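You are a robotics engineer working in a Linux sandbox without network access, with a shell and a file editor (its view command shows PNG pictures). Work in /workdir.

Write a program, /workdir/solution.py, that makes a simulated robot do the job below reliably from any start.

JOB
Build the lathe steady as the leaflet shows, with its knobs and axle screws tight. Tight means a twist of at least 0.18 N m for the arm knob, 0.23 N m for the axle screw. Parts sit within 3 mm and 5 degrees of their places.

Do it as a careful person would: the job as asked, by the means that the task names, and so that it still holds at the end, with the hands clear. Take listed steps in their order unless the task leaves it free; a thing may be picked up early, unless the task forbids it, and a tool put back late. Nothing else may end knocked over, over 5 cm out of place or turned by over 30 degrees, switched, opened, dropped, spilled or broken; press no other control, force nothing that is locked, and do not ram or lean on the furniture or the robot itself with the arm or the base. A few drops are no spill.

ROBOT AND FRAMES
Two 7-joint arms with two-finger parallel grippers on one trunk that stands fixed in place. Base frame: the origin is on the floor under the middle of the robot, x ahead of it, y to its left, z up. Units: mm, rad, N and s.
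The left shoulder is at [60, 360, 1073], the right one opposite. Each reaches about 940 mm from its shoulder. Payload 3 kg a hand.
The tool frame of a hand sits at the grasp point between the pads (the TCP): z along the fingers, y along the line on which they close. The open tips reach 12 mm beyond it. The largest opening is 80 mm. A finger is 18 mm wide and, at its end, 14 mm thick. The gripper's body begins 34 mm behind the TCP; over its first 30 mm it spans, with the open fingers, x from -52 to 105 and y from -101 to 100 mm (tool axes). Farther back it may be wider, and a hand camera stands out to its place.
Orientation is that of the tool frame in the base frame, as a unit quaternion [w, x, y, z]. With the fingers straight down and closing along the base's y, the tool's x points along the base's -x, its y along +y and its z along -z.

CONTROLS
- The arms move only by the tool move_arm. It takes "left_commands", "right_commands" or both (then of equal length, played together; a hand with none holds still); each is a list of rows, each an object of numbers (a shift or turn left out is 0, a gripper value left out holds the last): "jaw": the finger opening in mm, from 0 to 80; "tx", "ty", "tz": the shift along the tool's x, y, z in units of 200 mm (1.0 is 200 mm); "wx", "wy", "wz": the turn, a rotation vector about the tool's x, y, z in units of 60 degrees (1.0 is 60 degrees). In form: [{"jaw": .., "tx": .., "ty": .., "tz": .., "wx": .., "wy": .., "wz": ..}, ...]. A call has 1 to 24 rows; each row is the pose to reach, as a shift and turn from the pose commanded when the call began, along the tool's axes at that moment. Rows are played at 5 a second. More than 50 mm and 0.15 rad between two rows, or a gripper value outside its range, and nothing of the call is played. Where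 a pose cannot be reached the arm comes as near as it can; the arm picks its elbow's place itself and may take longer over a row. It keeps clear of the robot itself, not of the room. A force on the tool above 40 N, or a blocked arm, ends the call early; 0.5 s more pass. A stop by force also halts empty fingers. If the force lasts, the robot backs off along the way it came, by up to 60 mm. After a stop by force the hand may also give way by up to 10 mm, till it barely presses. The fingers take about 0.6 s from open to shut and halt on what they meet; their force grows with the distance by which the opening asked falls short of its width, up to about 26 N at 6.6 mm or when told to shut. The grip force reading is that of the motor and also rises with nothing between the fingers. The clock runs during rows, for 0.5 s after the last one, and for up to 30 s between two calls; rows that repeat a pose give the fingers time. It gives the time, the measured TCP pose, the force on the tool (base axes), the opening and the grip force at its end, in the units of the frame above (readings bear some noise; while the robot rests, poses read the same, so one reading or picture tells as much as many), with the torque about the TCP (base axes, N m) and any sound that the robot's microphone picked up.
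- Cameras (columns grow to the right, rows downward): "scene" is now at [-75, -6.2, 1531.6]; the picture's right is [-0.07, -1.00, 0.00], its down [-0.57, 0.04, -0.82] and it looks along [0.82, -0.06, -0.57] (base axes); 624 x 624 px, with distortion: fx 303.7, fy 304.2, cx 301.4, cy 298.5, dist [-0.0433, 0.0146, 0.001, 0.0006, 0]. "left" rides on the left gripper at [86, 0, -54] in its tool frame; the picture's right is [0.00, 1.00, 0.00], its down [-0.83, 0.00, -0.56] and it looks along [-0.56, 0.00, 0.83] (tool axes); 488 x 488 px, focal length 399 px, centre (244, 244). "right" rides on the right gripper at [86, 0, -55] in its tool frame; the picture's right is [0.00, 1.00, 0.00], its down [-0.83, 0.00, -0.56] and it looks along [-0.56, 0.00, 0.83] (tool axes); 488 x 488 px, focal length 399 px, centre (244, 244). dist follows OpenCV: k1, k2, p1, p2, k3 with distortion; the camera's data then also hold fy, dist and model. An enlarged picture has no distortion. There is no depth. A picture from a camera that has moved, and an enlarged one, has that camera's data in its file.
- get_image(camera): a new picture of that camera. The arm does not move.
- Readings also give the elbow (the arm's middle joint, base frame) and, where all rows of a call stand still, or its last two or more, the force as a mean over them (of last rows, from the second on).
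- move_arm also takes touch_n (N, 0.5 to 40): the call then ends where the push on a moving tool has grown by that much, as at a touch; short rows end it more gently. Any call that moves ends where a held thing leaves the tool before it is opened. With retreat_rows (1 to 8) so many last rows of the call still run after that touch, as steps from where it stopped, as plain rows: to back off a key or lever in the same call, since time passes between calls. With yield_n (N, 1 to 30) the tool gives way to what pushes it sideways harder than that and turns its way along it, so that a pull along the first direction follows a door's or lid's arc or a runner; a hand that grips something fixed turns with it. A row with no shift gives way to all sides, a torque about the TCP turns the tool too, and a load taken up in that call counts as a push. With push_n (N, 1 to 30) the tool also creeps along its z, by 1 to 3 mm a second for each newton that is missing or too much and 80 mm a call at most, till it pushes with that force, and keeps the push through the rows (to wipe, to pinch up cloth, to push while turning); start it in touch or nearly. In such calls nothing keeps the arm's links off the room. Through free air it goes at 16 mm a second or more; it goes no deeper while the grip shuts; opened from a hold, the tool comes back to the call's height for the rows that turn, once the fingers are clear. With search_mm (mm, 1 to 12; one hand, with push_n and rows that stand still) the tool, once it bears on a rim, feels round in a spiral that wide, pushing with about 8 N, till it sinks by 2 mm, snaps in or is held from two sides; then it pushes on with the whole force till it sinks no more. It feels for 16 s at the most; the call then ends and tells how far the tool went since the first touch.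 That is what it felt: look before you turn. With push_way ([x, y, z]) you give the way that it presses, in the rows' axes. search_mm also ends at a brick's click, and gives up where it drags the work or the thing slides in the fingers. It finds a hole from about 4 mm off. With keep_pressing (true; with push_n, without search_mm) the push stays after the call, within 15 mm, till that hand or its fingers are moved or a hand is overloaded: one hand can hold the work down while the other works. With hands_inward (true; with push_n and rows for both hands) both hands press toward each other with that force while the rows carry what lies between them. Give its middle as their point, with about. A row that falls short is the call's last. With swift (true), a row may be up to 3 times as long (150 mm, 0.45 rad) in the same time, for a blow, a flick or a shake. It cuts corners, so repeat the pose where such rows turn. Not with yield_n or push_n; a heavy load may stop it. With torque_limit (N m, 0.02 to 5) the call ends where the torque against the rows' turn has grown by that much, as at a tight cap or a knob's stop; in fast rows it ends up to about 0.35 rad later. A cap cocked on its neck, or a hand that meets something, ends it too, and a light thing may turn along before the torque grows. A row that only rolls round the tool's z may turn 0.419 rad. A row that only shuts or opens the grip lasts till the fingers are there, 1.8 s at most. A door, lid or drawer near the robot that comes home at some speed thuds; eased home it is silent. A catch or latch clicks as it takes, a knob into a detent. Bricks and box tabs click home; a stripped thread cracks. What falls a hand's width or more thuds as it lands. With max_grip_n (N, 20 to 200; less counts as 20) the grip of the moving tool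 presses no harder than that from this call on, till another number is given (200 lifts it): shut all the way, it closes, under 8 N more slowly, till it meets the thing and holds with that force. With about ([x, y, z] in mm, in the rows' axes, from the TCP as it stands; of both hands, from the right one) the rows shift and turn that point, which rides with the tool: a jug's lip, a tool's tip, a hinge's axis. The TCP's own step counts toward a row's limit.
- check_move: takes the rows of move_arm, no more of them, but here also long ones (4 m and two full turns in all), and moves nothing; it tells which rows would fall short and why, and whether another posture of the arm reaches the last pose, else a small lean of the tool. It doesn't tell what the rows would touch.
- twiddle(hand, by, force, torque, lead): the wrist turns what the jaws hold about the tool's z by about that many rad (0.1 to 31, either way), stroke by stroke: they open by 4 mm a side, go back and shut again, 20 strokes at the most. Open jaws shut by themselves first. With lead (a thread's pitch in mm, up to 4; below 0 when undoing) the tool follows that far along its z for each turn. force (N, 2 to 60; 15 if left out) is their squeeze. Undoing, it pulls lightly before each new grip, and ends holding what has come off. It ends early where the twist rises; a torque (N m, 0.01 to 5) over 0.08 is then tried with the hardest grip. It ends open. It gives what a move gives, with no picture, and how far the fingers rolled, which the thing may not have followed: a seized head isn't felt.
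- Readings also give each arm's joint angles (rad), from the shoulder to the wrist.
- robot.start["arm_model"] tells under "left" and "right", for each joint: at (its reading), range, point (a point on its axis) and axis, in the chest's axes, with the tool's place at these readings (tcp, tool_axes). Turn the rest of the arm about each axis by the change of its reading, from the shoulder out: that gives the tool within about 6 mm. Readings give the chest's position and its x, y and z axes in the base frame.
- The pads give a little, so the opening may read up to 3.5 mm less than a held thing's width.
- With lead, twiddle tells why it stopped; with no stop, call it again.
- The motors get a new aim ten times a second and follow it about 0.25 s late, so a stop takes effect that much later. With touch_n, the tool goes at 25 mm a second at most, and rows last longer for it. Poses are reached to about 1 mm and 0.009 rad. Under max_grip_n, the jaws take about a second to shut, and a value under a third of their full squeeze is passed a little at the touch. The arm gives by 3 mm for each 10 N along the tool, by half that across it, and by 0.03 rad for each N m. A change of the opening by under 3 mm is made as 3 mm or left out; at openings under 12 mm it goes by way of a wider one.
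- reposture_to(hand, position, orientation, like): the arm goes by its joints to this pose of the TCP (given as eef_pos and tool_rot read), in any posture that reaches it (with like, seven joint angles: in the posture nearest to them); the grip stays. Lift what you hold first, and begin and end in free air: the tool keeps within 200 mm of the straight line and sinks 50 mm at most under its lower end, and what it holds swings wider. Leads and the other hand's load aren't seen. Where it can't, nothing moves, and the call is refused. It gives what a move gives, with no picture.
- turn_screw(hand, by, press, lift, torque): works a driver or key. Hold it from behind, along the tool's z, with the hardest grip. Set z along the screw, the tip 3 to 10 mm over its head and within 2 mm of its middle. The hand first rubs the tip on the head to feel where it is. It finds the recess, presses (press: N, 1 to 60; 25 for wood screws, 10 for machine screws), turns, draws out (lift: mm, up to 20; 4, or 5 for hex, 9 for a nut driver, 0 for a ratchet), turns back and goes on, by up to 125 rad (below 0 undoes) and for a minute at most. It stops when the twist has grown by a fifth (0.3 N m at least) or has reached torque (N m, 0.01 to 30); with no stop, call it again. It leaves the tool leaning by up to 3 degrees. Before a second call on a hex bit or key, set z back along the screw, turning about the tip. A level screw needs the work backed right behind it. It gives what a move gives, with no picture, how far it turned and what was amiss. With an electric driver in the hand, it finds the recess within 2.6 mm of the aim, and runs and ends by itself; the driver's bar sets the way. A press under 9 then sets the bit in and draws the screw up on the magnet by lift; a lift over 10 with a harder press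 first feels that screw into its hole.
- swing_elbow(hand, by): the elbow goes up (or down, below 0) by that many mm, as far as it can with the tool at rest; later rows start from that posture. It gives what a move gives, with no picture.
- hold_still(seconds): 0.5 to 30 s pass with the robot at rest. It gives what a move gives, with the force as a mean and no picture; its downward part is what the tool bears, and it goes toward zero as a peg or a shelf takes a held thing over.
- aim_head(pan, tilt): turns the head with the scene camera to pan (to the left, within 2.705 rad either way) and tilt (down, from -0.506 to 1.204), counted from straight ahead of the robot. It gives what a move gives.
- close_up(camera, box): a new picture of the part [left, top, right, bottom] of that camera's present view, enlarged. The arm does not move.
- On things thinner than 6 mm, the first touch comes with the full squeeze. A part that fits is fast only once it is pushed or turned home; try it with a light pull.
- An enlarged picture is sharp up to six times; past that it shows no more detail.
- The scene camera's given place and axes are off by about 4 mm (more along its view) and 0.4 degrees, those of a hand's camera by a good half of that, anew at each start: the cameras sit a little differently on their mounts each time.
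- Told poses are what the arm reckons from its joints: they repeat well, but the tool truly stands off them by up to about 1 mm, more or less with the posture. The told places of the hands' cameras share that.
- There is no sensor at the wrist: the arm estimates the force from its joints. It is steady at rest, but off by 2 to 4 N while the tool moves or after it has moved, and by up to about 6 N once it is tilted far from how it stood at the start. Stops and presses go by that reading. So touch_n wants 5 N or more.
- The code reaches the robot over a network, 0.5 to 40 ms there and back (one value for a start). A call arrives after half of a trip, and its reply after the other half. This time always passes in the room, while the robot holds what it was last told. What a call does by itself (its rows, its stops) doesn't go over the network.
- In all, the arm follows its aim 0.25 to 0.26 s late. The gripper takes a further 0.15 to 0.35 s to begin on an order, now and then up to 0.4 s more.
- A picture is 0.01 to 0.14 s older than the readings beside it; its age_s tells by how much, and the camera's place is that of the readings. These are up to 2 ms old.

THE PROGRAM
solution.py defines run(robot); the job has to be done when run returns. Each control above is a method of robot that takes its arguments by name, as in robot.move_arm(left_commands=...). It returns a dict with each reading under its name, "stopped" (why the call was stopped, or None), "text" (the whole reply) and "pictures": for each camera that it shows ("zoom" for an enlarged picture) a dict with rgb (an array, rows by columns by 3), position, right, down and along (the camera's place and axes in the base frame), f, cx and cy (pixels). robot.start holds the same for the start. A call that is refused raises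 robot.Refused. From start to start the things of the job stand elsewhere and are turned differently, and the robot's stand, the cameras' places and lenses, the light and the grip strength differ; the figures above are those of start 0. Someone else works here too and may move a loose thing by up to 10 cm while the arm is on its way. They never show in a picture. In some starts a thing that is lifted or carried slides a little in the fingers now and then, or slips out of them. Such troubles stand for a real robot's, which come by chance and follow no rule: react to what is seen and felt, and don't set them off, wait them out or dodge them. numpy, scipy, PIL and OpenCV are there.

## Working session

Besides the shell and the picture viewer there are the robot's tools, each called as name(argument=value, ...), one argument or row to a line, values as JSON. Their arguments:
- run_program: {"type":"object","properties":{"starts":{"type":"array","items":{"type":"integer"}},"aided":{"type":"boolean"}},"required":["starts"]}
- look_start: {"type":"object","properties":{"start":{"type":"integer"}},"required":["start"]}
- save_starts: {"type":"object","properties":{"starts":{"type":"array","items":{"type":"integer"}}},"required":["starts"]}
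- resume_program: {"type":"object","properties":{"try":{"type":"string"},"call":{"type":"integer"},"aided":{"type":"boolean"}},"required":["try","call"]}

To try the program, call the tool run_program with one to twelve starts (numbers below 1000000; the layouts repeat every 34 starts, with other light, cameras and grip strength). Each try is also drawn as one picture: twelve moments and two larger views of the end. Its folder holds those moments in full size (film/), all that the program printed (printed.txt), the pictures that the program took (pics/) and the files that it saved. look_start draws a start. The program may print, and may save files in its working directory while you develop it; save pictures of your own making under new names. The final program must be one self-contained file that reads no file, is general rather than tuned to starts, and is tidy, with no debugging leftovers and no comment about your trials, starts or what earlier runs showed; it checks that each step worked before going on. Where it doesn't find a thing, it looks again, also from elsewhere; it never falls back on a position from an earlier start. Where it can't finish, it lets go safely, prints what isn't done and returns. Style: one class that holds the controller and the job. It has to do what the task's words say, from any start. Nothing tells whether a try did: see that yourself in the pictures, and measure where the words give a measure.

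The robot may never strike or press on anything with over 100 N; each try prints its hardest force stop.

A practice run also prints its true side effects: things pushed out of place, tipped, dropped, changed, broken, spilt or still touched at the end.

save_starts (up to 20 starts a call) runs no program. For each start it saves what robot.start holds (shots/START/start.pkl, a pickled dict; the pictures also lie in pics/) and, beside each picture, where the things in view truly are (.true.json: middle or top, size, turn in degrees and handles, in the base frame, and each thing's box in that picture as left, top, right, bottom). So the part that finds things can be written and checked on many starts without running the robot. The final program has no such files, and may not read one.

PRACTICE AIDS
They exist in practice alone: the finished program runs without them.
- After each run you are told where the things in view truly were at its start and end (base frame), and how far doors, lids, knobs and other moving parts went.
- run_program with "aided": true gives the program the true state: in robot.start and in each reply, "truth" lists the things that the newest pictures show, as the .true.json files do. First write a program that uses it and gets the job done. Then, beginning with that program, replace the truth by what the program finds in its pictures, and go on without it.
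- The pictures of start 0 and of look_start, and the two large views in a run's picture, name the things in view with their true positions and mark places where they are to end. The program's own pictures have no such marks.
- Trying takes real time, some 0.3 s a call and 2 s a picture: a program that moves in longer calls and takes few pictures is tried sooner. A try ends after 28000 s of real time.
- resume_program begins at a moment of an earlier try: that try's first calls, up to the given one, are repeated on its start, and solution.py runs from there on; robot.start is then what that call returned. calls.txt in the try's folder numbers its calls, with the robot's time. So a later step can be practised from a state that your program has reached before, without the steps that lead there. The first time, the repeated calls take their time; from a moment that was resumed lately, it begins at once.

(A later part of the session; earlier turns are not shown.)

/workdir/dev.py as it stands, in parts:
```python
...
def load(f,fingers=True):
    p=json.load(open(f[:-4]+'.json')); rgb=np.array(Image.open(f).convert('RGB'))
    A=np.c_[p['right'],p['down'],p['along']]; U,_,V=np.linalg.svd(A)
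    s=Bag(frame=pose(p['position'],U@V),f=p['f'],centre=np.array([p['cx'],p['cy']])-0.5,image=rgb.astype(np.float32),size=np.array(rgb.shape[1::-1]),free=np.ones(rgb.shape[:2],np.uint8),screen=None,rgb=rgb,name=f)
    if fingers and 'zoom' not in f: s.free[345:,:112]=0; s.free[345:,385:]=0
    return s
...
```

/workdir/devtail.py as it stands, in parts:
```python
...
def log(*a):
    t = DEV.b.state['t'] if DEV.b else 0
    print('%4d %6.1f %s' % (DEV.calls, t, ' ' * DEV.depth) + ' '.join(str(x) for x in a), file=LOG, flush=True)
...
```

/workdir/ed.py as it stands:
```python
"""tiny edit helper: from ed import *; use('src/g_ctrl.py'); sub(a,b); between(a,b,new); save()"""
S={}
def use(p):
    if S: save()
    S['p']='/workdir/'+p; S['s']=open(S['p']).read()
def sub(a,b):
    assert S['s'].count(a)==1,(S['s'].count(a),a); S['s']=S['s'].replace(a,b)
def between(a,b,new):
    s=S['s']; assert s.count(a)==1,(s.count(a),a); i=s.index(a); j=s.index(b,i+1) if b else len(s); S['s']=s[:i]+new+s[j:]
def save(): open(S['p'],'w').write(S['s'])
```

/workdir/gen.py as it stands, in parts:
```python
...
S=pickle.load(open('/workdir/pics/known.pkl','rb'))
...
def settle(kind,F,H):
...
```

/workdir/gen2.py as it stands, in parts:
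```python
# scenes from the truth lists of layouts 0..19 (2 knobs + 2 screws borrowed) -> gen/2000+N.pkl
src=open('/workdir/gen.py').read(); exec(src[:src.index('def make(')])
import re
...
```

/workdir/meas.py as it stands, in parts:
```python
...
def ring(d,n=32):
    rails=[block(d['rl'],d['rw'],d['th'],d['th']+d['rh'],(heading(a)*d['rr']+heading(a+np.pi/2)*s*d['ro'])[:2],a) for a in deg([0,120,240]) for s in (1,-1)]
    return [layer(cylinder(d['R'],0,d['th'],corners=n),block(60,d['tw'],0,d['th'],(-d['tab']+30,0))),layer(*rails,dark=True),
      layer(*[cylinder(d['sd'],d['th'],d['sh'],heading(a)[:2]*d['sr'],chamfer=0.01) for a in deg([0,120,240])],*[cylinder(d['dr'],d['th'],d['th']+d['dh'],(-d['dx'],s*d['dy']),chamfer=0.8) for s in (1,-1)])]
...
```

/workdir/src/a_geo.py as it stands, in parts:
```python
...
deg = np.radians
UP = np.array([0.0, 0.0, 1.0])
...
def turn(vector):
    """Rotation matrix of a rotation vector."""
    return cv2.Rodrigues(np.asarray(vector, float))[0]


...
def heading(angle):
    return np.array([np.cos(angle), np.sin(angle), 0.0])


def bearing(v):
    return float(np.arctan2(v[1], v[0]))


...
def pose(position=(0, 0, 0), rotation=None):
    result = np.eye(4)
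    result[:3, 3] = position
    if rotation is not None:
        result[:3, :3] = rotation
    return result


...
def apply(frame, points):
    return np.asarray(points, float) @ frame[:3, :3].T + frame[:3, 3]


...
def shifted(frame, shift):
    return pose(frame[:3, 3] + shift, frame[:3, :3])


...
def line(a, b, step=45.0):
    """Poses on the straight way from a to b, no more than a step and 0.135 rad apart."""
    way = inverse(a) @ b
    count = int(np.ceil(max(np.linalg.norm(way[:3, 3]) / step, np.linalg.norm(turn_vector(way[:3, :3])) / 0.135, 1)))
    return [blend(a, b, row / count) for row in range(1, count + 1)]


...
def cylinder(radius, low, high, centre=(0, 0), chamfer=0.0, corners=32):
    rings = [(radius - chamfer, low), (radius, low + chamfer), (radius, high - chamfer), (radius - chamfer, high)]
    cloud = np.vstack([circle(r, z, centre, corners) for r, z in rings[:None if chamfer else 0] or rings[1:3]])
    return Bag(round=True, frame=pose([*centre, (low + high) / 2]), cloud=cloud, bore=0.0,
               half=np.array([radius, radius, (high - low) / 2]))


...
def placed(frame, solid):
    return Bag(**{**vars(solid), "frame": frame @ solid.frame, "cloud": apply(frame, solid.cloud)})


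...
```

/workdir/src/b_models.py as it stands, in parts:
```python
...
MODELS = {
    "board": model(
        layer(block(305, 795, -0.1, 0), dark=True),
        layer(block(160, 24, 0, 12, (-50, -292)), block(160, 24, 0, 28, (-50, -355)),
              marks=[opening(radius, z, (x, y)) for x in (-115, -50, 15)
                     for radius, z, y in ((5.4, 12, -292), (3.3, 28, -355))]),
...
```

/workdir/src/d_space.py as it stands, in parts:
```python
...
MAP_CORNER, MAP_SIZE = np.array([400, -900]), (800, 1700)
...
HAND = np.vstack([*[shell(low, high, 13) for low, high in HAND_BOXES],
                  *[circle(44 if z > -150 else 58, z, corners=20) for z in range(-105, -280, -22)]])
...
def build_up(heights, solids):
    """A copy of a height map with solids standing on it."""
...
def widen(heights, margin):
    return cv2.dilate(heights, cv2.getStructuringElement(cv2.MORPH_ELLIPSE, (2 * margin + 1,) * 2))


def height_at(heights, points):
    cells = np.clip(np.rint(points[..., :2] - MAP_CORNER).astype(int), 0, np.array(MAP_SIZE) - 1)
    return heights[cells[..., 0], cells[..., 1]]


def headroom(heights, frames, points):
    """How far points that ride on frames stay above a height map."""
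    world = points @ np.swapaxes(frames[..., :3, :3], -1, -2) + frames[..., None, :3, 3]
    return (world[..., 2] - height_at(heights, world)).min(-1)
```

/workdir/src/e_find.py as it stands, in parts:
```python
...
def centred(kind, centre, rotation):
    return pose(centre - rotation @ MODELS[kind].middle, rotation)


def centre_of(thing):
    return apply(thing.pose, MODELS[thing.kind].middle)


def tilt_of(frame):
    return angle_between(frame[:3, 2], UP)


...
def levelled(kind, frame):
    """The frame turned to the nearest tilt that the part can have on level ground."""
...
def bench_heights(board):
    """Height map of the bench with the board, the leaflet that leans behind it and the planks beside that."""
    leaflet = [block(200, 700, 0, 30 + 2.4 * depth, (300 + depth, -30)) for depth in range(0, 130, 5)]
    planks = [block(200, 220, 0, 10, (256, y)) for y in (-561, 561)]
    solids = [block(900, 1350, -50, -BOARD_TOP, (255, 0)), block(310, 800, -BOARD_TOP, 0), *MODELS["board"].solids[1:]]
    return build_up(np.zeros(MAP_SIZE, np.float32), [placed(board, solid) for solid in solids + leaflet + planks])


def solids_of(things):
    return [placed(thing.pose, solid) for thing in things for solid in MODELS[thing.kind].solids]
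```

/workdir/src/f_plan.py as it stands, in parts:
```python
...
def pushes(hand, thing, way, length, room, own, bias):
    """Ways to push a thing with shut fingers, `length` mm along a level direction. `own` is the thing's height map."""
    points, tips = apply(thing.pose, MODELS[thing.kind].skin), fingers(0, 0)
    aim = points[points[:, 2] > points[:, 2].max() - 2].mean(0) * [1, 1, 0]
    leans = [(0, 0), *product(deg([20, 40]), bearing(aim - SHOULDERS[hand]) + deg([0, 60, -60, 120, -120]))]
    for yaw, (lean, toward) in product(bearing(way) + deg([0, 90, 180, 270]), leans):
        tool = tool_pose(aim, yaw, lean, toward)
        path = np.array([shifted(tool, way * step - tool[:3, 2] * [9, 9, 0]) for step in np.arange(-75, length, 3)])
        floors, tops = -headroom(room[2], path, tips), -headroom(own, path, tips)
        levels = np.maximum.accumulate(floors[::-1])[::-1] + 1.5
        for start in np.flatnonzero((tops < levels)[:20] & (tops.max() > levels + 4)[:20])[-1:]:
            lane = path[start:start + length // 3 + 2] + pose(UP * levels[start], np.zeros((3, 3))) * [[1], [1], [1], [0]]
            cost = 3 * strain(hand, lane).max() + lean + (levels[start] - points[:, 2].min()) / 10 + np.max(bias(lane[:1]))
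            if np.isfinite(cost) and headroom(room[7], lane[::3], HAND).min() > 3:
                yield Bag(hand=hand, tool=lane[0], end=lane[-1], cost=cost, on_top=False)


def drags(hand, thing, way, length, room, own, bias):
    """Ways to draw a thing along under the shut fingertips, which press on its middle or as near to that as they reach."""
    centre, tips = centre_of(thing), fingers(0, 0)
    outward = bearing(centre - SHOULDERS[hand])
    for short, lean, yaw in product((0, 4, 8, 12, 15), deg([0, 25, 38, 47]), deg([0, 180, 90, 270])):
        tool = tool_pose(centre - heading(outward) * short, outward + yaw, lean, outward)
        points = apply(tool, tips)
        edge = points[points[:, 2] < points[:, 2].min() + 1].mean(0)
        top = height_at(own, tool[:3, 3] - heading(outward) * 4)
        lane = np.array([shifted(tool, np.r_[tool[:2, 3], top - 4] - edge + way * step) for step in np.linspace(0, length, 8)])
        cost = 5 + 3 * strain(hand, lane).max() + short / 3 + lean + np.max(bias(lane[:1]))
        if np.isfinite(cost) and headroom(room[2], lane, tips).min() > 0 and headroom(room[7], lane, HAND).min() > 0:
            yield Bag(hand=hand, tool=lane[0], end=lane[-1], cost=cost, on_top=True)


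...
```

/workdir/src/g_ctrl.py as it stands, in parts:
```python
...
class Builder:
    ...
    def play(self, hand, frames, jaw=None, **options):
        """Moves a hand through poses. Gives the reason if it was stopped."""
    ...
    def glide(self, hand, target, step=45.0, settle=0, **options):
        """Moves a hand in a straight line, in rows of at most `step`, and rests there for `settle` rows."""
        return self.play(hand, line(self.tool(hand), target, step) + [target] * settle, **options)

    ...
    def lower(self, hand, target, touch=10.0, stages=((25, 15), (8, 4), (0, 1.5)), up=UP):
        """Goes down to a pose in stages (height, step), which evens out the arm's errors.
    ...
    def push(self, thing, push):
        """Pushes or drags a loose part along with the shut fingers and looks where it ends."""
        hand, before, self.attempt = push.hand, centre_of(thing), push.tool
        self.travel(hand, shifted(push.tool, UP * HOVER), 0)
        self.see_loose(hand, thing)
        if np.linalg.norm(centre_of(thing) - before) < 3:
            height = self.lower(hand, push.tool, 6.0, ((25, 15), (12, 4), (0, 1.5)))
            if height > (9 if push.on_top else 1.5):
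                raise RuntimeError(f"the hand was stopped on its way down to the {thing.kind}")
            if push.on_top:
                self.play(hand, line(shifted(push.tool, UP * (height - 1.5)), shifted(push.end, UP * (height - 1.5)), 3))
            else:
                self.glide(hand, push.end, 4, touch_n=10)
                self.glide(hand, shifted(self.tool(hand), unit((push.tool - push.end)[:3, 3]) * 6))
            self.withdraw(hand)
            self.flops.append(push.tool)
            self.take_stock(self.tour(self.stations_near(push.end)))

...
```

run_program(
  starts=[1,18,11,0],
  aided=true,
)

```text
start 1: the program ran to its end; ended at 194 s after 114 calls; force stops 0; side effects: none; picture: runs/028_start1/film.png
truly, at the start (base frame, mm): steady ring middle [755.0, -50.0, 772.0], turned -90.0 degrees; steady foot middle [710.0, 378.0, 755.0], turned 11.0 degrees; slotted arm middle [635.0, 275.0, 755.0], turned -90.0 degrees; clamp washer middle [759.0, 165.0, 753.0], turned 8.0 degrees; brass axle middle [666.0, -480.0, 755.0], turned -147.0 degrees; steady wheel middle [635.0, -272.0, 758.0], turned -90.0 degrees; slotted arm middle [695.0, 275.0, 755.0], turned -90.0 degrees; clamp washer middle [842.0, 168.0, 753.0], turned 168.0 degrees; brass axle middle [747.0, -384.0, 764.0], turned 92.0 degrees; steady wheel middle [750.0, -501.0, 749.0], turned -83.0 degrees; slotted arm middle [755.0, 275.0, 755.0], turned -90.0 degrees; clamp washer middle [602.0, 87.0, 753.0], turned 57.0 degrees; brass axle middle [678.0, -304.0, 757.0], turned 0.0 degrees; steady wheel middle [919.0, -468.0, 749.0], turned 79.0 degrees; arm knob middle [872.0, 277.0, 760.0], turned -20.0 degrees; axle screw middle [798.0, -371.0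, 755.0], turned -63.0 degrees
truly, at the end (base frame, mm): steady ring middle [755.0, -51.0, 772.0], turned -90.0 degrees; steady foot middle [710.0, 378.0, 755.0], turned 11.0 degrees; slotted arm middle [635.0, 275.0, 755.0], turned -90.0 degrees; clamp washer middle [759.0, 165.0, 753.0], turned 8.0 degrees; brass axle middle [666.0, -480.0, 755.0], turned -147.0 degrees; steady wheel middle [635.0, -272.0, 758.0], turned -90.0 degrees; slotted arm middle [695.0, 275.0, 755.0], turned -90.0 degrees; clamp washer middle [842.0, 168.0, 753.0], turned 168.0 degrees; brass axle middle [747.0, -384.0, 764.0], turned 92.0 degrees; steady wheel middle [750.0, -501.0, 749.0], turned -83.0 degrees; slotted arm middle [755.0, 275.0, 755.0], turned -90.0 degrees; clamp washer middle [602.0, 87.0, 753.0], turned 57.0 degrees; brass axle middle [678.0, -304.0, 757.0], turned 0.0 degrees; steady wheel middle [863.0, -491.0, 749.0], turned 79.0 degrees; arm knob middle [842.0, 307.0, 760.0], turned 106.0 degrees; axle screw middle [798.0, -371.0, 755.0], turned -63.0 degrees
Not done: foot 1 is not mounted; arm 1 is not mounted; arm 2 is not mounted; arm 3 is not mounted; washer 1 is not mounted; washer 2 is not mounted; washer 3 is not mounted; knob 1 is not mounted; knob 2 is not mounted; knob 3 is not mounted; axle 1 is not mounted; axle 2 is not mounted; axle 3 is not mounted; wheel 1 is not mounted; wheel 2 is not mounted; wheel 3 is not mounted; screw 1 is not mounted; screw 2 is not mounted; screw 3 is not mounted

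start 18: the program ran to its end; ended at 207 s after 113 calls; force stops 0; side effects: none; picture: runs/028_start18/film.png
truly, at the start (base frame, mm): steady ring middle [755.0, -50.0, 772.0], turned -90.0 degrees; steady foot middle [852.0, 205.0, 764.0], turned 98.0 degrees; slotted arm middle [619.0, 283.0, 755.0], turned 95.0 degrees; clamp washer middle [769.0, 118.0, 753.0], turned 150.0 degrees; brass axle middle [789.0, -362.0, 764.0], turned 114.0 degrees; steady wheel middle [813.0, -459.0, 755.0], turned 106.0 degrees; slotted arm middle [695.0, 275.0, 755.0], turned -90.0 degrees; clamp washer middle [607.0, 136.0, 753.0], turned 157.0 degrees; brass axle middle [601.0, -398.0, 764.0], turned -53.0 degrees; steady wheel middle [689.0, -273.0, 758.0], turned 162.0 degrees; slotted arm middle [755.0, 275.0, 755.0], turned -90.0 degrees; clamp washer middle [919.0, 194.0, 749.0], turned 180.0 degrees; brass axle middle [619.0, -440.0, 764.0], turned 169.0 degrees; steady wheel middle [722.0, -445.0, 758.0], turned 48.0 degrees; arm knob middle [618.0, 382.0, 751.0], turned -62.0 degrees; axle screw middle [620.0, -283.0, 755.0], turned 178.0 degrees
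truly, at the end (base frame, mm): steady ring middle [755.0, -51.0, 772.0], turned -90.0 degrees; steady foot middle [852.0, 205.0, 764.0], turned 98.0 degrees; slotted arm middle [619.0, 283.0, 755.0], turned 95.0 degrees; clamp washer middle [769.0, 118.0, 753.0], turned 150.0 degrees; brass axle middle [789.0, -362.0, 764.0], turned 114.0 degrees; steady wheel middle [807.0, -463.0, 754.0], turned 100.0 degrees; slotted arm middle [695.0, 275.0, 755.0], turned -90.0 degrees; clamp washer middle [607.0, 136.0, 753.0], turned 157.0 degrees; brass axle middle [601.0, -398.0, 764.0], turned -53.0 degrees; steady wheel middle [689.0, -273.0, 758.0], turned 162.0 degrees; slotted arm middle [755.0, 275.0, 755.0], turned -90.0 degrees; clamp washer middle [923.0, 195.0, 749.0], turned 167.0 degrees; brass axle middle [619.0, -440.0, 764.0], turned 169.0 degrees; steady wheel middle [722.0, -445.0, 758.0], turned 48.0 degrees; arm knob middle [618.0, 382.0, 751.0], turned -62.0 degrees; axle screw middle [599.0, -364.0, 751.0], turned -49.0 degrees
Not done: foot 1 is not mounted; arm 1 is not mounted; arm 2 is not mounted; arm 3 is not mounted; washer 1 is not mounted; washer 2 is not mounted; washer 3 is not mounted; knob 1 is not mounted; knob 2 is not mounted; knob 3 is not mounted; axle 1 is not mounted; axle 2 is not mounted; axle 3 is not mounted; wheel 1 is not mounted; wheel 2 is not mounted; wheel 3 is not mounted; screw 1 is not mounted; screw 2 is not mounted; screw 3 is not mounted

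start 11: the program ran to its end; ended at 151 s after 87 calls; force stops 0; side effects: none; picture: runs/028_start11/film.png
truly, at the start (base frame, mm): steady ring middle [755.0, -101.0, 772.0], turned -90.0 degrees; steady foot middle [678.0, 322.0, 755.0], turned 4.0 degrees; slotted arm middle [635.0, 225.0, 755.0], turned -90.0 degrees; clamp washer middle [879.0, 92.0, 753.0], turned -86.0 degrees; brass axle middle [733.0, -499.0, 764.0], turned -165.0 degrees; steady wheel middle [659.0, -541.0, 749.0], turned 168.0 degrees; slotted arm middle [695.0, 225.0, 755.0], turned -90.0 degrees; clamp washer middle [685.0, 74.0, 753.0], turned -122.0 degrees; brass axle middle [704.0, -355.0, 764.0], turned -148.0 degrees; steady wheel middle [653.0, -336.0, 758.0], turned 42.0 degrees; slotted arm middle [755.0, 225.0, 755.0], turned -90.0 degrees; clamp washer middle [595.0, -75.0, 751.0], turned 113.0 degrees; brass axle middle [843.0, -516.0, 755.0], turned 66.0 degrees; steady wheel middle [620.0, -422.0, 758.0], turned -178.0 degrees; arm knob middle [823.0, 312.0, 753.0], turned -12.0 degrees; axle screw middle [665.0, -435.0, 755.0], turned -60.0 degrees
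truly, at the end (base frame, mm): steady ring middle [755.0, -101.0, 772.0], turned -90.0 degrees; steady foot middle [678.0, 322.0, 755.0], turned 4.0 degrees; slotted arm middle [635.0, 225.0, 755.0], turned -90.0 degrees; clamp washer middle [869.0, 86.0, 753.0], turned -84.0 degrees; brass axle middle [733.0, -499.0, 764.0], turned -165.0 degrees; steady wheel middle [659.0, -541.0, 749.0], turned 168.0 degrees; slotted arm middle [695.0, 225.0, 755.0], turned -90.0 degrees; clamp washer middle [685.0, 74.0, 753.0], turned -122.0 degrees; brass axle middle [704.0, -355.0, 764.0], turned -148.0 degrees; steady wheel middle [653.0, -336.0, 758.0], turned 42.0 degrees; slotted arm middle [755.0, 225.0, 755.0], turned -90.0 degrees; clamp washer middle [595.0, -75.0, 751.0], turned 113.0 degrees; brass axle middle [843.0, -516.0, 755.0], turned 66.0 degrees; steady wheel middle [620.0, -422.0, 758.0], turned -178.0 degrees; arm knob middle [823.0, 312.0, 753.0], turned -12.0 degrees; axle screw middle [665.0, -435.0, 755.0], turned -60.0 degrees
Not done: foot 1 is not mounted; arm 1 is not mounted; arm 2 is not mounted; arm 3 is not mounted; washer 1 is not mounted; washer 2 is not mounted; washer 3 is not mounted; knob 1 is not mounted; knob 2 is not mounted; knob 3 is not mounted; axle 1 is not mounted; axle 2 is not mounted; axle 3 is not mounted; wheel 1 is not mounted; wheel 2 is not mounted; wheel 3 is not mounted; screw 1 is not mounted; screw 2 is not mounted; screw 3 is not mounted

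start 0: the program ran to its end; ended at 186 s after 114 calls; force stops 0; side effects: none; picture: runs/028_start0/film.png
truly, at the start (base frame, mm): steady ring middle [755.0, -50.0, 772.0], turned -90.0 degrees; steady foot middle [804.0, 264.0, 764.0], turned 89.0 degrees; slotted arm middle [629.0, 373.0, 752.0], turned 88.0 degrees; clamp washer middle [592.0, 214.0, 750.0], turned 93.0 degrees; brass axle middle [751.0, -444.0, 764.0], turned -178.0 degrees; steady wheel middle [608.0, -292.0, 758.0], turned 27.0 degrees; slotted arm middle [695.0, 275.0, 755.0], turned -90.0 degrees; clamp washer middle [900.0, 260.0, 753.0], turned -52.0 degrees; brass axle middle [831.0, -323.0, 764.0], turned 82.0 degrees; steady wheel middle [719.0, -496.0, 749.0], turned 165.0 degrees; slotted arm middle [755.0, 275.0, 755.0], turned -90.0 degrees; clamp washer middle [811.0, 132.0, 753.0], turned -50.0 degrees; brass axle middle [826.0, -280.0, 764.0], turned -69.0 degrees; steady wheel middle [736.0, -310.0, 758.0], turned -134.0 degrees; arm knob middle [882.0, 332.0, 760.0], turned -11.0 degrees; axle screw middle [790.0, -481.0, 746.0], turned 155.0 degrees
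truly, at the end (base frame, mm): steady ring middle [755.0, -51.0, 772.0], turned -90.0 degrees; steady foot middle [804.0, 264.0, 764.0], turned 89.0 degrees; slotted arm middle [629.0, 373.0, 752.0], turned 88.0 degrees; clamp washer middle [592.0, 214.0, 750.0], turned 93.0 degrees; brass axle middle [751.0, -444.0, 764.0], turned -178.0 degrees; steady wheel middle [608.0, -292.0, 758.0], turned 27.0 degrees; slotted arm middle [695.0, 275.0, 755.0], turned -90.0 degrees; clamp washer middle [899.0, 257.0, 753.0], turned -48.0 degrees; brass axle middle [831.0, -323.0, 764.0], turned 82.0 degrees; steady wheel middle [719.0, -496.0, 749.0], turned 165.0 degrees; slotted arm middle [755.0, 275.0, 755.0], turned -90.0 degrees; clamp washer middle [811.0, 132.0, 753.0], turned -50.0 degrees; brass axle middle [826.0, -280.0, 764.0], turned -69.0 degrees; steady wheel middle [736.0, -310.0, 758.0], turned -134.0 degrees; arm knob middle [882.0, 332.0, 760.0], turned -11.0 degrees; axle screw middle [770.0, -484.0, 746.0], turned 52.0 degrees
Not done: foot 1 is not mounted; arm 1 is not mounted; arm 2 is not mounted; arm 3 is not mounted; washer 1 is not mounted; washer 2 is not mounted; washer 3 is not mounted; knob 1 is not mounted; knob 2 is not mounted; knob 3 is not mounted; axle 1 is not mounted; axle 2 is not mounted; axle 3 is not mounted; wheel 1 is not mounted; wheel 2 is not mounted; wheel 3 is not mounted; screw 1 is not mounted; screw 2 is not mounted; screw 3 is not mounted
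```

```bash
cd /workdir; for s in 1 18 11 0; do echo "== $s"; grep -E "PUSH|RESULT|dragged|no push|lower|TOUCH|!!|stopped" runs/028_start$s/log.txt | cut -c1-235; done
```

```text
== 1
  49   64.7 TOP PLAN PUSH cost 16.1 | wheel [ 920.7 -467.5  739.4] tilt0.0>-176 yaw1.3 m0.87 | right [ 920.3 -467.4  769.8] yaw82 lean25>-7 -> [ 865. -490.  770.]
  54   94.8  * move_arm {'touch_n': 6.0} [ 921.1 -467.3  774.5] yaw82 lean24>-7 F [-0.4, 0.3, 1.7] Tz 0.18 w 0.0 stopped in row 9 (right hand): the force on the tool changed by as much as was asked; the commanded pose now l 
  54   94.8  lower right off [0.77 0.13 4.7 ] rot 0.4 F [-0.4, 0.3, 1.7] str 716
  55   99.5  dragged [ 864.5 -490.1  774.4] yaw82 lean25>-6 [1.6, 0.8, 5.0]
  67  107.8 RESULT wheel [ 920.71 -467.48  748.41] wanted [ 865.27 -490.44  748.41] got [ 864.48 -490.46  749.19] tilt 2.138523050048837
  67  107.8 TOP PLAN PUSH cost 13.3 | knob [871.8 277.5 748.8] tilt0.0>-103 yaw160.1 m0.88 | left [879.3 276.8 783.6] yaw84 lean25>-5 -> [837. 319. 784.]
  74  129.0  lower left off [1.06 0.02 3.91] rot 0.4 F [-1.4, -0.6, 6.4] str 670
  75  133.7  dragged [836.6 320.3 784.6] yaw84 lean24>-4 [1.8, -2.7, 4.0]
  89  148.6 RESULT knob [871.77 277.55 759.8 ] wanted [829.34 319.97 759.8 ] got [842.69 306.76 759.8 ] tilt 179.9998854065279
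  89  148.6 PLAN PUSH cost 5.6 | screw [ 597.9 -439.5  752.5] tilt93.8>-38 yaw68.0 m0.81 | right [ 648.7 -465.   762.6] yaw0 lean20>109 -> [ 616. -465.  763.]
  97  171.4  lower right off [ 0.16 -0.16 -0.52] rot 0.5 F [0.4, -1.9, 0.6] str 561
 111  185.3 RESULT screw [ 614.2  -452.69  751.09] wanted [ 581.2  -452.69  751.09] got [ 592.7  -444.42  746.25] tilt 79.99999963020265
== 18
  49   64.2 TOP PLAN PUSH cost 27.8 | washer [916.4 193.7 746.1] tilt26.5>0 yaw-81.5 m0.92 | left [909.7 195.4 770.4] yaw-10 lean25>-10 -> [910. 285. 770.]
  56  109.7  lower left off [0.7  0.31 1.52] rot 0.2 F [-1.8, 0.1, 5.3] str 714
  58  116.9  dragged [909.9 285.9 769.9] yaw-10 lean25>-11 [-1.6, -1.4, -0.1]
  71  127.7 RESULT washer [918.46 193.69 750.1 ] wanted [918.46 283.69 750.1 ] got [921.98 196.1  749.61] tilt 23.21133769608049
  71  127.7 TOP PLAN PUSH cost 6.9 | wheel [ 812.9 -455.6  748.1] tilt25.1>-90 yaw-88.5 m0.89 | right [ 812.9 -459.4  779.3] yaw82 lean0>53 -> [ 757. -482.  779.]
  79  151.5  lower right off [ 0.34 -0.81  2.11] rot 0.3 F [1.3, 0.0, 2.4] str 676
  80  156.0  dragged [ 757.8 -482.1  778.4] yaw82 lean0>-3 [0.7, -0.3, 0.6]
  92  163.9 RESULT wheel [ 812.86 -459.39  756.3 ] wanted [ 757.43 -482.35  756.3 ] got [ 722.11 -445.47  758.05] tilt 0.00011459665254114654
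  92  163.9 PLAN PUSH cost 4.5 | screw [ 607.  -300.4  752.3] tilt80.0>53 yaw-25.9 m0.84 | right [ 637.7 -248.   765.4] yaw67 lean20>-111 -> [ 602. -334.  765.]
  97  182.0  lower right off [-0.31 -0.01 -0.  ] rot 0.4 F [3.5, -0.1, 1.6] str 554
  98  187.6  * move_arm {'touch_n': 10} [ 603.1 -330.3  767.2] yaw67 lean20>-111 F [2.7, -0.4, 0.8] Tz -0.1 w 0.0 stopped in row 24 (right hand): the force on the tool changed by as much as was asked; the commanded pose now  
 110  197.1 RESULT screw [ 619.24 -283.72  755.9 ] wanted [ 583.65 -369.64  755.9 ] got [ 598.67 -364.05  752.27] tilt 63.37668476329298
== 11
  49   64.9 TOP PLAN PUSH cost 12.3 | washer [878.4  91.6 749.7] tilt0.0>-160 yaw-2.0 m1.00 | left [881.3  90.7 769.4] yaw-18 lean25>-18 -> [826.  68. 769.]
  56  101.2  * move_arm {'touch_n': 6.0} [881.7  90.3 773.8] yaw-17 lean25>-18 F [0.5, 0.1, 1.3] Tz -0.07 w 0.0 stopped in row 8 (left hand): the force on the tool changed by as much as was asked; the commanded pose now li 
  56  101.2  lower left off [ 0.38 -0.36  4.43] rot 0.3 F [0.5, 0.1, 1.3] str 713
  57  105.7  dragged [825.9  68.6 772.5] yaw-18 lean24>-18 [0.0, 1.1, 1.2]
  70  116.2 RESULT washer [878.39  91.62 754.19] wanted [822.96  68.66 754.19] got [867.71  85.81 754.19] tilt 0.00011459347208369784
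  70  116.2 TOP PLAN PUSH cost 11.7 | knob [918.3 310.  740.7] tilt0.0>36 yaw67.3 m0.94 | left [921.4 309.8 773.4] yaw176 lean25>-3 -> [879. 352. 773.]
  75  128.8  * move_arm {'touch_n': 6.0} [922.3 308.8 778.1] yaw176 lean24>-2 F [-0.4, 1.4, 1.4] Tz 0.0 w 0.0 stopped in row 8 (left hand): the force on the tool changed by as much as was asked; the commanded pose now li 
  75  128.8  lower left off [ 0.92 -1.03  4.73] rot 0.2 F [-0.4, 1.4, 1.4] str 711
  76  133.3  dragged [878.3 353.7 777.2] yaw176 lean24>-3 [1.1, 0.7, 1.8]
  84  140.1 RESULT knob [918.3  310.01 751.69] wanted [875.88 352.43 751.69] got [911.18 317.   753.53] tilt 39.57389492668907
  84  140.1 no push screw [ 686.8 -436.3  752.4] tilt80.0>175 yaw122.4 m0.72
== 0
  49   64.2 TOP PLAN PUSH cost 27.9 | knob [915.3 173.3 754.2] tilt90.0>14 yaw-75.1 m0.85 | left [925.7 176.2 779.4] yaw168 lean38>-11 -> [926. 266. 779.]
  57   98.6  * move_arm {'touch_n': 6.0} [926.  176.6 783.2] yaw167 lean38>-12 F [0.0, -1.2, 1.0] Tz 0.07 w 0.0 stopped in row 9 (left hand): the force on the tool changed by as much as was asked; the commanded pose now li 
  57   98.6  lower left off [0.35 0.41 3.81] rot 0.0 F [0.0, -1.2, 1.0] str 712
  59  105.6  dragged [925.7 265.3 782.9] yaw167 lean38>-12 [1.9, -2.6, 4.1]
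  72  115.1 RESULT knob [925.94 176.13 754.19] wanted [925.94 266.13 754.19] got [925.65 264.81 754.2 ] tilt 90.00000022500679
  72  115.1 TOP PLAN PUSH cost 13.5 | washer [899.2 259.1 749. ] tilt0.0>79 yaw-1.2 m1.00 | left [898.3 259.2 768.7] yaw173 lean25>-6 -> [856. 217. 769.]
  77  127.8  * move_arm {'touch_n': 6.0} [898.9 259.2 773. ] yaw172 lean24>-7 F [-0.4, -1.1, -0.5] Tz 0.09 w 0.0 stopped in row 8 (left hand): the force on the tool changed by as much as was asked; the commanded pose now li 
  77  127.8  lower left off [ 0.62 -0.02  4.33] rot 0.4 F [-0.4, -1.1, -0.5] str 694
  78  132.5  dragged [855.7 216.5 771.8] yaw173 lean25>-6 [1.6, 0.9, -1.0]
  90  140.1 RESULT washer [899.19 259.11 753.49] wanted [856.76 216.68 753.49] got [899.17 255.36 753.49] tilt 0.00011459665254114654
  90  140.1 PLAN PUSH cost 4.6 | screw [ 784.7 -501.2  742.8] tilt80.0>75 yaw58.5 m0.88 | right [ 820.2 -468.1  753.5] yaw-89 lean0>53 -> [ 787. -468.  753.]
  97  160.9  lower right off [-0.76  0.5  -0.49] rot 0.2 F [-0.7, 0.6, 0.6] str 689
 111  176.8 RESULT screw [ 790.07 -481.26  746.44] wanted [ 757.07 -481.26  746.44] got [ 770.57 -484.39  747.2 ] tilt 76.8882598464526
```

```bash
cd /workdir && cat > /tmp/e.py <<'E'
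from ed import *
use('src/f_plan.py')
sub('''        if np.isfinite(cost) and headroom(room[2], lane, tips).min() > 0 and headroom(room[7], lane, HAND).min() > 0:
            yield Bag(hand=hand, tool=lane[0], end=lane[-1], cost=cost, on_top=True)''',
'''        spare = min(headroom(room[2], lane, tips).min(), headroom(room[7], lane, HAND).min()) if np.isfinite(cost) else -1
        if spare > 0:
            yield Bag(hand=hand, tool=lane[0], end=lane[-1], cost=cost, on_top=True, spare=min(spare, 8))''')
sub('''cost=cost, on_top=False)''','''cost=cost, on_top=False, spare=0)''')
save()
use('src/g_ctrl.py')
between('''            height = self.lower(hand, push.tool, 6.0, ((25, 15), (12, 4), (0, 1.5)))''','''            else:
                self.glide(hand, push.end, 4, touch_n=10)''','''            height = self.lower(hand, push.tool, 6.0, ((25, 15), (12, 4), (-push.spare, 1.5)))
            if height > (9 if push.on_top else 1.5):
                raise RuntimeError(f"the hand was stopped on its way down to the {thing.kind}")
            if push.on_top:
                start, end = (shifted(tool, UP * max(height - 3, -push.spare)) for tool in (push.tool, push.end))
                self.play(hand, [start, start, *line(start, end, 3)])
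''')
save()
E
PYTHONPATH=. python3 /tmp/e.py; cat plansims.sh; cat plansim.py; cat gen.py | head -60
```

```text
export OMP_NUM_THREADS=1
for n in "$@"; do echo gen/$n.pkl; done | xargs -P2 -n3 python3 plansim.py 2>&1
# planner only: python3 plansim.py files...
exec(open('/workdir/dbg.py').read())
class Sim(Builder):
    def __init__(s,S):
        s.board=S.board; s.ring=s.home=S.ring.pose; s.key=S.key; s.loose=[Bag(**vars(t)) for t in S.things]; s.bench=bench_heights(s.board)
        s.held=s.attempt=s.unchecked=None; s.fitted={}; s.snug=set(); s.tight=set(); s.flops=[]; s.resets=[]; s.notes=[]; s.unsure=False
    def pick(s,thing,stance):
        s.thing=thing
        if stance.grip.reading[0]==1.5 and stance.grip.doubt[0]==2: s.notes.append('PINCH')
        if stance.cost>14: s.notes.append('tight-%s:%.0f'%(thing.kind,stance.cost))
        return True
    def set_down(s,stance): t=s.thing; s.notes.append(t.kind[:2]); t.pose=lowered(t.kind,stance.tool@stance.grip.part,terrain(s.ground()))
    def mount(s,index,stance): k=s.thing.kind; s.forget(s.thing); s.fitted[k,index]=seat_of(k,index,s.fitted); s.tight.update([(k,index)]*(k=='knob')); s.snug.add((k,index))
    def push(s,thing,push):
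        s.notes.append('PUSH-'+thing.kind); s.flops.append(push.tool); way=(push.end-push.tool)[:3,3]
        thing.pose=lowered(thing.kind,levelled(thing.kind,shifted(thing.pose,unit(way)*(np.linalg.norm(way)-3))),terrain(s.ground()))
    def slide_ring(s,goal): s.ring=goal; s.notes.append('slide')
    def search_for(s,kind): pass
    def take_key(s): pass
def sim(f):
    b=Sim(pickle.load(open(f,'rb'))); t=time.process_time(); res='ok'
    try:
        for _ in range(60):
            step,*a=b.next_step()
            if step.__name__=='tighten_screw': break
            step(*a)
    except RuntimeError as e:
        res='FAIL '+str(e); pickle.dump({k:v for k,v in vars(b).items() if k!='bench'},open('/tmp/fail_%s'%os.path.basename(f),'wb'))
    print(os.path.basename(f),res,'%.0fs'%(time.process_time()-t),*b.notes,flush=True)
if __name__=='__main__':
    for f in sys.argv[1:]: sim(f)
# random layouts like the known ones -> gen/N.pkl
exec(open('/workdir/dbg.py').read())
S=pickle.load(open('/workdir/pics/known.pkl','rb'))
P={k:[(inverse(B)@t.pose) for B,T,_ in S.values() for t in T if t.kind==k] for k in COUNTS}
def settle(kind,F,H):
    sk=MODELS[kind].skin; com=UP*{'screw':26,'axle':12.5,'knob':13}.get(kind,MODELS[kind].middle[2])
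    def low(F): return shifted(F,-UP*headroom(H,F,sk))
    F=low(F)
    for step in (4,1.5,.5):
        for _ in range(25):
            G=min((low(turned(F,heading(a)*deg(step),apply(F,com))) for a in deg(np.arange(0,360,22.5))),key=lambda G:apply(G,com)[2])
            if apply(G,com)[2]>apply(F,com)[2]-.005: break
            F=G
    return F
def make(n):
    r=np.random.default_rng(n); B=pose([755+r.choice([0]*11+[7]),r.choice([-50,-50,-50,-50,-50,-100,-100,-150]),749]); ring=Bag(kind='ring',pose=B@level_pose([0,-12.5,0],-np.pi/2))
    key=Bag(kind='key',pose=turned(B@level_pose([110,-289,2.5],np.pi/2),heading(r.uniform(0,7))*deg(2),apply(B,[110,-289,22])),stowed=True); H=bench_heights(B); things=[]
    for kind in COUNTS:
        for _ in range(COUNTS[kind]):
            busy=widen(build_up(np.zeros(MAP_SIZE,np.float32),solids_of([*things,key,ring])+[placed(B,MODELS['board'].solids[-1]),placed(ring.pose,cylinder(120,0,18))]),3)
            while True:
                like=P[kind][r.integers(len(P[kind]))]; c=apply(like,MODELS[kind].middle)
                if kind in BARS: same=abs(abs(c[1]-325))<3; c=c+r.normal(0,12,3)*(not same); R=turn(UP*(bearing(like[:3,0])+r.normal(0,.15)*(not same)))
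                else:
                    c=c+r.normal(0,14,3); c[0]=max(c[0],-178 if kind!='washer' else -169)
                    tilt=r.choice({'axle':[0]*9+[99]*2,'knob':[0]*16+[53,90],'screw':[80]}.get(kind,[0])); R=turn(UP*r.uniform(0,7))@turn([0,deg(tilt),0])@turn(UP*deg(30))
                F=centred(kind,apply(B,c),R); pts=apply(F,MODELS[kind].skin); under=height_at(H,pts)
                if min(np.linalg.norm(apply(B,c)-SHOULDERS[h]) for h in HANDS)>947 or height_at(busy,pts).any() or under.min()<700 or under.max()>(762 if kind=='screw' and r.random()<.7 else 750): continue
                F=settle(kind,F,H); pts=apply(F,MODELS[kind].skin)
                if height_at(busy,pts).any() or height_at(H,pts).min()<700 or kind=='axle' and 8<np.degrees(tilt_of(F))<60: continue
                things.append(Bag(kind=kind,pose=F,merit=1.)); break
    return Bag(board=B,ring=ring,key=key,things=things)
for n in range(int(sys.argv[1]),int(sys.argv[2])): pickle.dump(make(n),open(f'/workdir/gen/{n}.pkl','wb'))
```

```bash
cd /workdir && cat > slides.py <<'E'
import re,sys,glob
for d in sorted(glob.glob('runs/%s*'%sys.argv[1])):
    try: L=open(d+'/log.txt').read().split('\n')
    except: continue
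    kind='?'; out=[]; n=0
    for l in L:
        m=re.search(r'<plan\w* .*?\| (\w+) \[',l)
        if m: kind=m.group(1)
        if '>take_key' in l: kind='key'
        m=re.search(r'^ *(\d+).*fit see_held d \[(.*?)\] r \[(.*?)\] match ([\d.]+)',l)
        if m:
            n+=1; dd=[float(x) for x in m.group(2).split()]; r=[float(x) for x in m.group(3).split()]
            if max(map(abs,dd))>1.4 or max(map(abs,r))>4 or float(m.group(4))<0.6: out.append('%s:%s d%s r%s m%s'%(m.group(1),kind,[round(x) for x in dd],[round(x) for x in r],m.group(4)))
        if 'left the tool' in l or 'not where' in l or 'not in the fingers' in l: out.append(l.split()[0]+':'+kind+(' LEFT' if 'left the' in l else ' MOVED' if 'where' in l else ' EMPTY'))
    print(d[5:],n,'|',' ; '.join(out).replace(', ',','))
E
python3 slides.py 02[4-7]
```

```text
024_start0 9 | 169:arm MOVED
024_start12 7 | 102:arm d[0,0,2] r[0,0,0] m0.93 ; 153:washer d[0,0,2] r[0,0,0] m0.95 ; 252:knob MOVED ; 286:knob MOVED ; 320:knob MOVED ; 354:knob MOVED
024_start14 12 | 61:washer d[-2,0,1] r[0,-1,0] m0.93 ; 308:knob MOVED ; 342:knob MOVED ; 376:knob MOVED ; 411:knob MOVED ; 445:knob MOVED ; 474:knob MOVED
024_start16 7 | 60:? MOVED
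025_start12 37 | 553:axle d[-2,0,1] r[0,-3,0] m0.76 ; 649:screw d[2,0,-1] r[0,0,0] m0.77 ; 780:key MOVED ; 783:key MOVED ; 786:key MOVED ; 789:key MOVED ; 792:key MOVED ; 795:key MOVED
025_start14 42 | 194:washer d[0,0,2] r[0,-1,0] m0.86 ; 228:knob d[0,0,1] r[0,0,0] m0.54 ; 303:knob d[0,0,0] r[0,0,0] m0.59 ; 516:axle d[1,0,2] r[0,0,0] m0.92 ; 572:axle d[1,0,2] r[-1,-2,0] m0.89 ; 705:screw d[1,0,0] r[0,-2,0] m0.93 ; 818:key d[1,0,0] r[0,1,0] m0.86 ; 853:key d[1,-2,1] r[1,0,0] m0.29
025_start15 17 | 60:washer d[1,0,1] r[0,4,0] m0.97 ; 183:washer d[0,0,-2] r[0,0,0] m0.96 ; 216:washer d[-1,0,-2] r[0,1,0] m0.90 ; 232:washer d[0,0,-2] r[0,-1,0] m0.92 ; 246:washer d[0,0,-2] r[0,0,0] m0.87 ; 416:knob MOVED
025_start16 38 | 235:washer d[-2,0,0] r[0,-1,0] m0.71 ; 444:knob d[0,0,0] r[0,0,0] m0.47 ; 569:axle d[-5,0,0] r[0,-5,0] m0.97 ; 615:wheel d[0,0,-2] r[0,0,0] m0.66 ; 759:key d[2,0,0] r[0,1,0] m0.82 ; 773:key d[-1,-2,0] r[1,-1,0] m0.82 ; 774:key MOVED ; 776:key d[-1,-2,0] r[1,0,0] m0.84 ; 777:key MOVED ; 780:key MOVED ; 783:key MOVED ; 786:key MOVED ; 789:key MOVED
026_start1 21 | 91:washer d[0,0,-1] r[0,0,0] m0.79 ; 216:wheel d[-1,0,-2] r[0,0,0] m0.91 ; 238:screw d[1,0,-2] r[0,-1,0] m0.85
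026_start18 14 | 227:screw d[2,-1,-3] r[1,2,-1] m0.90 ; 322:key d[-1,-2,0] r[1,-1,0] m0.79
026_start3 24 | 91:washer d[0,0,-3] r[0,0,0] m0.95 ; 109:knob d[-1,0,-2] r[0,-6,0] m0.74 ; 248:screw d[-2,0,0] r[0,-3,0] m0.90 ; 297:key d[2,0,0] r[0,1,0] m0.81 ; 306:key d[1,1,-1] r[0,1,0] m0.82 ; 342:key d[2,0,0] r[0,1,0] m0.82 ; 344:key d[-2,-2,0] r[1,-1,0] m0.81 ; 440:key d[1,0,-2] r[0,1,0] m0.84
026_start5 16 | 
027_start1 21 | 
027_start11 15 | 187:washer d[0,0,-2] r[0,0,0] m0.88 ; 426:knob MOVED ; 471:knob MOVED ; 495:knob MOVED ; 530:knob MOVED ; 554:knob MOVED ; 654:knob MOVED
027_start17 37 | 113:arm d[0,0,-1] r[0,0,0] m0.95 ; 120:arm LEFT ; 163:arm d[0,0,-1] r[0,0,0] m0.90 ; 213:washer d[0,0,-3] r[0,0,0] m0.90 ; 229:washer d[0,0,-2] r[0,0,0] m0.64 ; 238:washer d[1,0,3] r[0,15,0] m0.92 ; 272:washer d[0,0,-2] r[0,0,0] m0.89 ; 288:washer d[0,0,-2] r[0,0,0] m0.97 ; 314:knob MOVED ; 615:axle d[1,0,-1] r[0,1,0] m0.93 ; 663:wheel d[0,0,-2] r[0,0,0] m0.68 ; 697:wheel d[-1,0,-3] r[0,0,0] m0.90 ; 714:screw d[1,0,-1] r[0,2,0] m0.74 ; 778:screw d[2,0,-2] r[0,1,0] m0.94 ; 856:screw d[1,0,-3] r[4,-4,2] m0.84 ; 870:screw d[1,0,-1] r[0,0,0] m0.49 ; 931:key d[2,0,-1] r[0,0,0] m0.80 ; 940:key d[1,1,0] r[0,1,0] m0.78 ; 967:key d[2,-1,0] r[1,1,0] m0.81
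027_start18 31 | 73:foot MOVED ; 124:arm LEFT ; 129:arm EMPTY ; 164:arm d[0,0,2] r[0,0,0] m0.95 ; 267:knob d[0,0,1] r[1,-5,2] m0.85 ; 314:knob d[-3,0,0] r[0,-2,0] m0.63 ; 459:knob d[2,0,0] r[0,0,0] m0.66 ; 619:wheel d[-1,0,2] r[0,0,0] m0.87 ; 654:screw d[-2,0,1] r[0,-1,0] m0.93 ; 721:screw d[2,0,-2] r[0,2,0] m0.91 ; 798:screw d[2,0,-1] r[0,4,1] m0.85 ; 900:key d[-2,0,0] r[0,-1,0] m0.78 ; 935:key d[2,0,-2] r[0,1,0] m0.80
```

```bash
cd /workdir && cat > gen3.py <<'E'
# truth scenes with three parts moved / tumbled -> gen/3000+N.pkl
src=open('/workdir/gen.py').read(); exec(src[:src.index('def make')])
for n in range(int(sys.argv[1]),int(sys.argv[2])):
    r=np.random.default_rng(n); S=pickle.load(open(f'/workdir/gen/{2000+n%20}.pkl','rb')); B=S.board; H=bench_heights(B); note=[]
    for k,i in enumerate(r.permutation(len(S.things))[:4]):
        t=S.things[i]; kind=t.kind
        busy=widen(build_up(np.zeros(MAP_SIZE,np.float32),solids_of([*[x for x in S.things if x is not t],S.key,S.ring])+[placed(B,MODELS['board'].solids[-1]),placed(S.ring.pose,cylinder(120,0,18))]),3)
        for _ in range(200):
            R=turn(UP*r.normal(0,.3))@levelled(kind,t.pose)[:3,:3]
            if k<2 and kind in('knob','wheel','axle'): R=turn(UP*r.uniform(0,7))@turn([0,deg(r.choice({'knob':[180,180,53,90],'wheel':[90],'axle':[99]}[kind])),0])@turn(UP*deg(30))
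            F=centred(kind,centre_of(t)+heading(r.uniform(0,7))*r.uniform(60,100),R); pts=apply(F,MODELS[kind].skin); under=height_at(H,pts)
            if height_at(busy,pts).any() or under.min()<700 or under.max()>750: continue
            F=settle(kind,F,H); pts=apply(F,MODELS[kind].skin)
            if height_at(busy,pts).any() or height_at(H,pts).min()<700: continue
            t.pose=F; note.append('%s%s t%d'%(kind,centre_of(t).round().astype(int),np.degrees(tilt_of(F)))); break
    pickle.dump(S,open(f'/workdir/gen/{3000+n}.pkl','wb')); print(3000+n,*note)
E
(python3 gen3.py 0 15 > /tmp/a.txt & python3 gen3.py 15 30 > /tmp/b.txt; wait); cat /tmp/a.txt /tmp/b.txt > gen/notes3.txt; time ./plansims.sh $(seq 3000 3029) | cut -c1-150
```

```text
3000.pkl ok 7s slide ar wa kn kn ax ax ax
3003.pkl FAIL no knob can be taken as it lies 12s slide ar ar wa kn kn
3001.pkl ok 10s wa slide kn ar ar wa kn ax ax PINCH wh sc sc
3004.pkl ok 10s wa slide ar kn kn ax ax wh wh sc sc sc
3002.pkl ok 15s slide PINCH ar ar wa kn PINCH tight-knob:16 kn kn ax sc PINCH sc sc
3005.pkl ok 10s wa slide ar ar wa wa kn kn ax wh sc sc sc
3006.pkl ok 17s wa slide ar wa kn ax ax ax ax ax sc
3009.pkl ok 17s slide ar kn kn ax ax PINCH wh wh sc sc PINCH sc sc
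3007.pkl ok 14s wa slide ar wa kn PINCH wh wh sc sc PINCH sc sc
3010.pkl ok 12s wa slide ar PINCH wa kn kn ax ax wh sc
3008.pkl ok 14s wa slide ar ar wa kn kn ax wh sc sc PINCH sc sc
3011.pkl ok 14s ax wa slide ar ar wa kn kn sc sc PINCH sc sc
3015.pkl ok 15s wa wa slide ar wa kn kn ax ax PINCH sc sc
3012.pkl ok 17s slide ar wa ax ax PINCH wh wh sc sc PINCH sc sc
3016.pkl ok 11s slide ar kn kn ax wh sc PINCH sc sc
3013.pkl ok 14s wa wa slide kn kn PINCH kn PINCH wh wh sc sc
3017.pkl ok 12s wa slide ar ar kn kn wh sc sc PINCH sc
3014.pkl FAIL no axle can be taken as it lies 13s wa slide ar ar kn kn ax
3018.pkl ok 8s slide PINCH fo PINCH wa kn
3021.pkl ok 16s wa slide ar ar wa kn ax ax ax PINCH wh sc sc sc
3019.pkl FAIL no axle can be taken as it lies 17s slide ar ar wa kn ax PINCH sc
3020.pkl ok 7s slide ar wa kn kn kn ax ax sc ax sc
3022.pkl ok 12s slide PINCH ar ar wa kn kn ax sc PINCH sc sc
3024.pkl ok 15s wa slide ar wa kn kn ax ax PINCH wh wh sc sc sc
3023.pkl ok 15s slide ar ar wa kn kn kn ax ax ax ax ax sc sc
3025.pkl ok 12s wa wa slide kn ar ar kn kn ax wh sc sc sc
3027.pkl ok 16s wa slide wa kn kn kn kn wh sc sc PINCH sc sc
3026.pkl ok 13s slide ar wa kn ax ax ax sc PINCH sc
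3028.pkl ok 20s wa ar slide ar ar wa kn kn ax PINCH ax wh sc sc PINCH sc sc
3029.pkl ok 11s slide ar wa kn kn kn ax sc PINCH sc sc
real	3m35.734s
user	6m32.437s
sys	0m6.710s
```

```bash
cd /workdir && grep -E "^30(03|14|19)" gen/notes3.txt; cat fails.py; python3 - <<'E'
exec(open('/workdir/dbg.py').read())
for n in (3003,3014,3019):
    s=pickle.load(open(f'/tmp/fail_{n}.pkl','rb'))
    print(n,s['board'][:3,3].round(),s['ring'][:3,3].round(),[(t.kind,centre_of(t).round(),round(np.degrees(tilt_of(t.pose))),round(np.degrees(bearing(t.pose[:3,2])))) for t in s['loose'] if t.kind==('knob' if n==3003 else 'axle')])
E
```

```text
3003 screw[ 635 -478  746] t80 wheel[ 603 -364  768] t90 knob[1002  356  751] t0 arm[617 426 746] t0
3014 screw[ 587 -405  751] t65 wheel[ 809 -218  768] t90 axle[ 948 -462  748] t98 arm[774 339 755] t0
3019 screw[ 835 -363  755] t80 wheel[ 602 -573  759] t90 axle[ 930 -385  755] t0 washer[597 189 752] t33
exec(open('/workdir/dbg.py').read())
def load_fail(f):
    b=Builder.__new__(Builder); vars(b).update(pickle.load(open(f,'rb'))); b.bench=bench_heights(b.board); return b
if __name__=='__main__':
    ims=[]
    for f in sorted(glob.glob('/tmp/fail_*.pkl'),key=lambda f:int(''.join(c for c in f if c.isdigit()))):
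        b=load_fail(f); n=f[10:-4]
        if ring_cost(b.ring,798)>=99: print(n,'ring',b.board[:3,3]); continue
        kind=next(k for k in ORDER if sum(q[0]==k for q in b.fitted)<COUNTS[k])
        for t in [t for t in b.loose if t.kind==kind]:
            P=b.picks(t,grips(kind),margins(b.heights(t))); c=centre_of(t)
            print(n,kind,c.round(),apply(inverse(b.board),c).round(),'tilt %.0f>%.0f'%(np.degrees(tilt_of(t.pose)),np.degrees(bearing(t.pose[:3,2]))),{h:sorted({p.grip.family for p in v.values()}) for h,v in P.items()})
            im=top(b,c,75).copy(); cv2.putText(im,n+' '+kind,(4,16),0,.55,(255,255,255),2); ims.append(im)
    if ims: sheet(ims[:30],6)
3003 [755. -50. 749.] [719. -50. 749.] [('knob', array([1002.,  356.,  751.]), 0, -23)]
3014 [755. -50. 749.] [719. -50. 749.] [('axle', array([ 948., -462.,  748.]), 99, 90)]
3019 [755. -50. 749.] [719. -50. 749.] [('axle', array([ 930., -385.,  755.]), 0, 41)]
```

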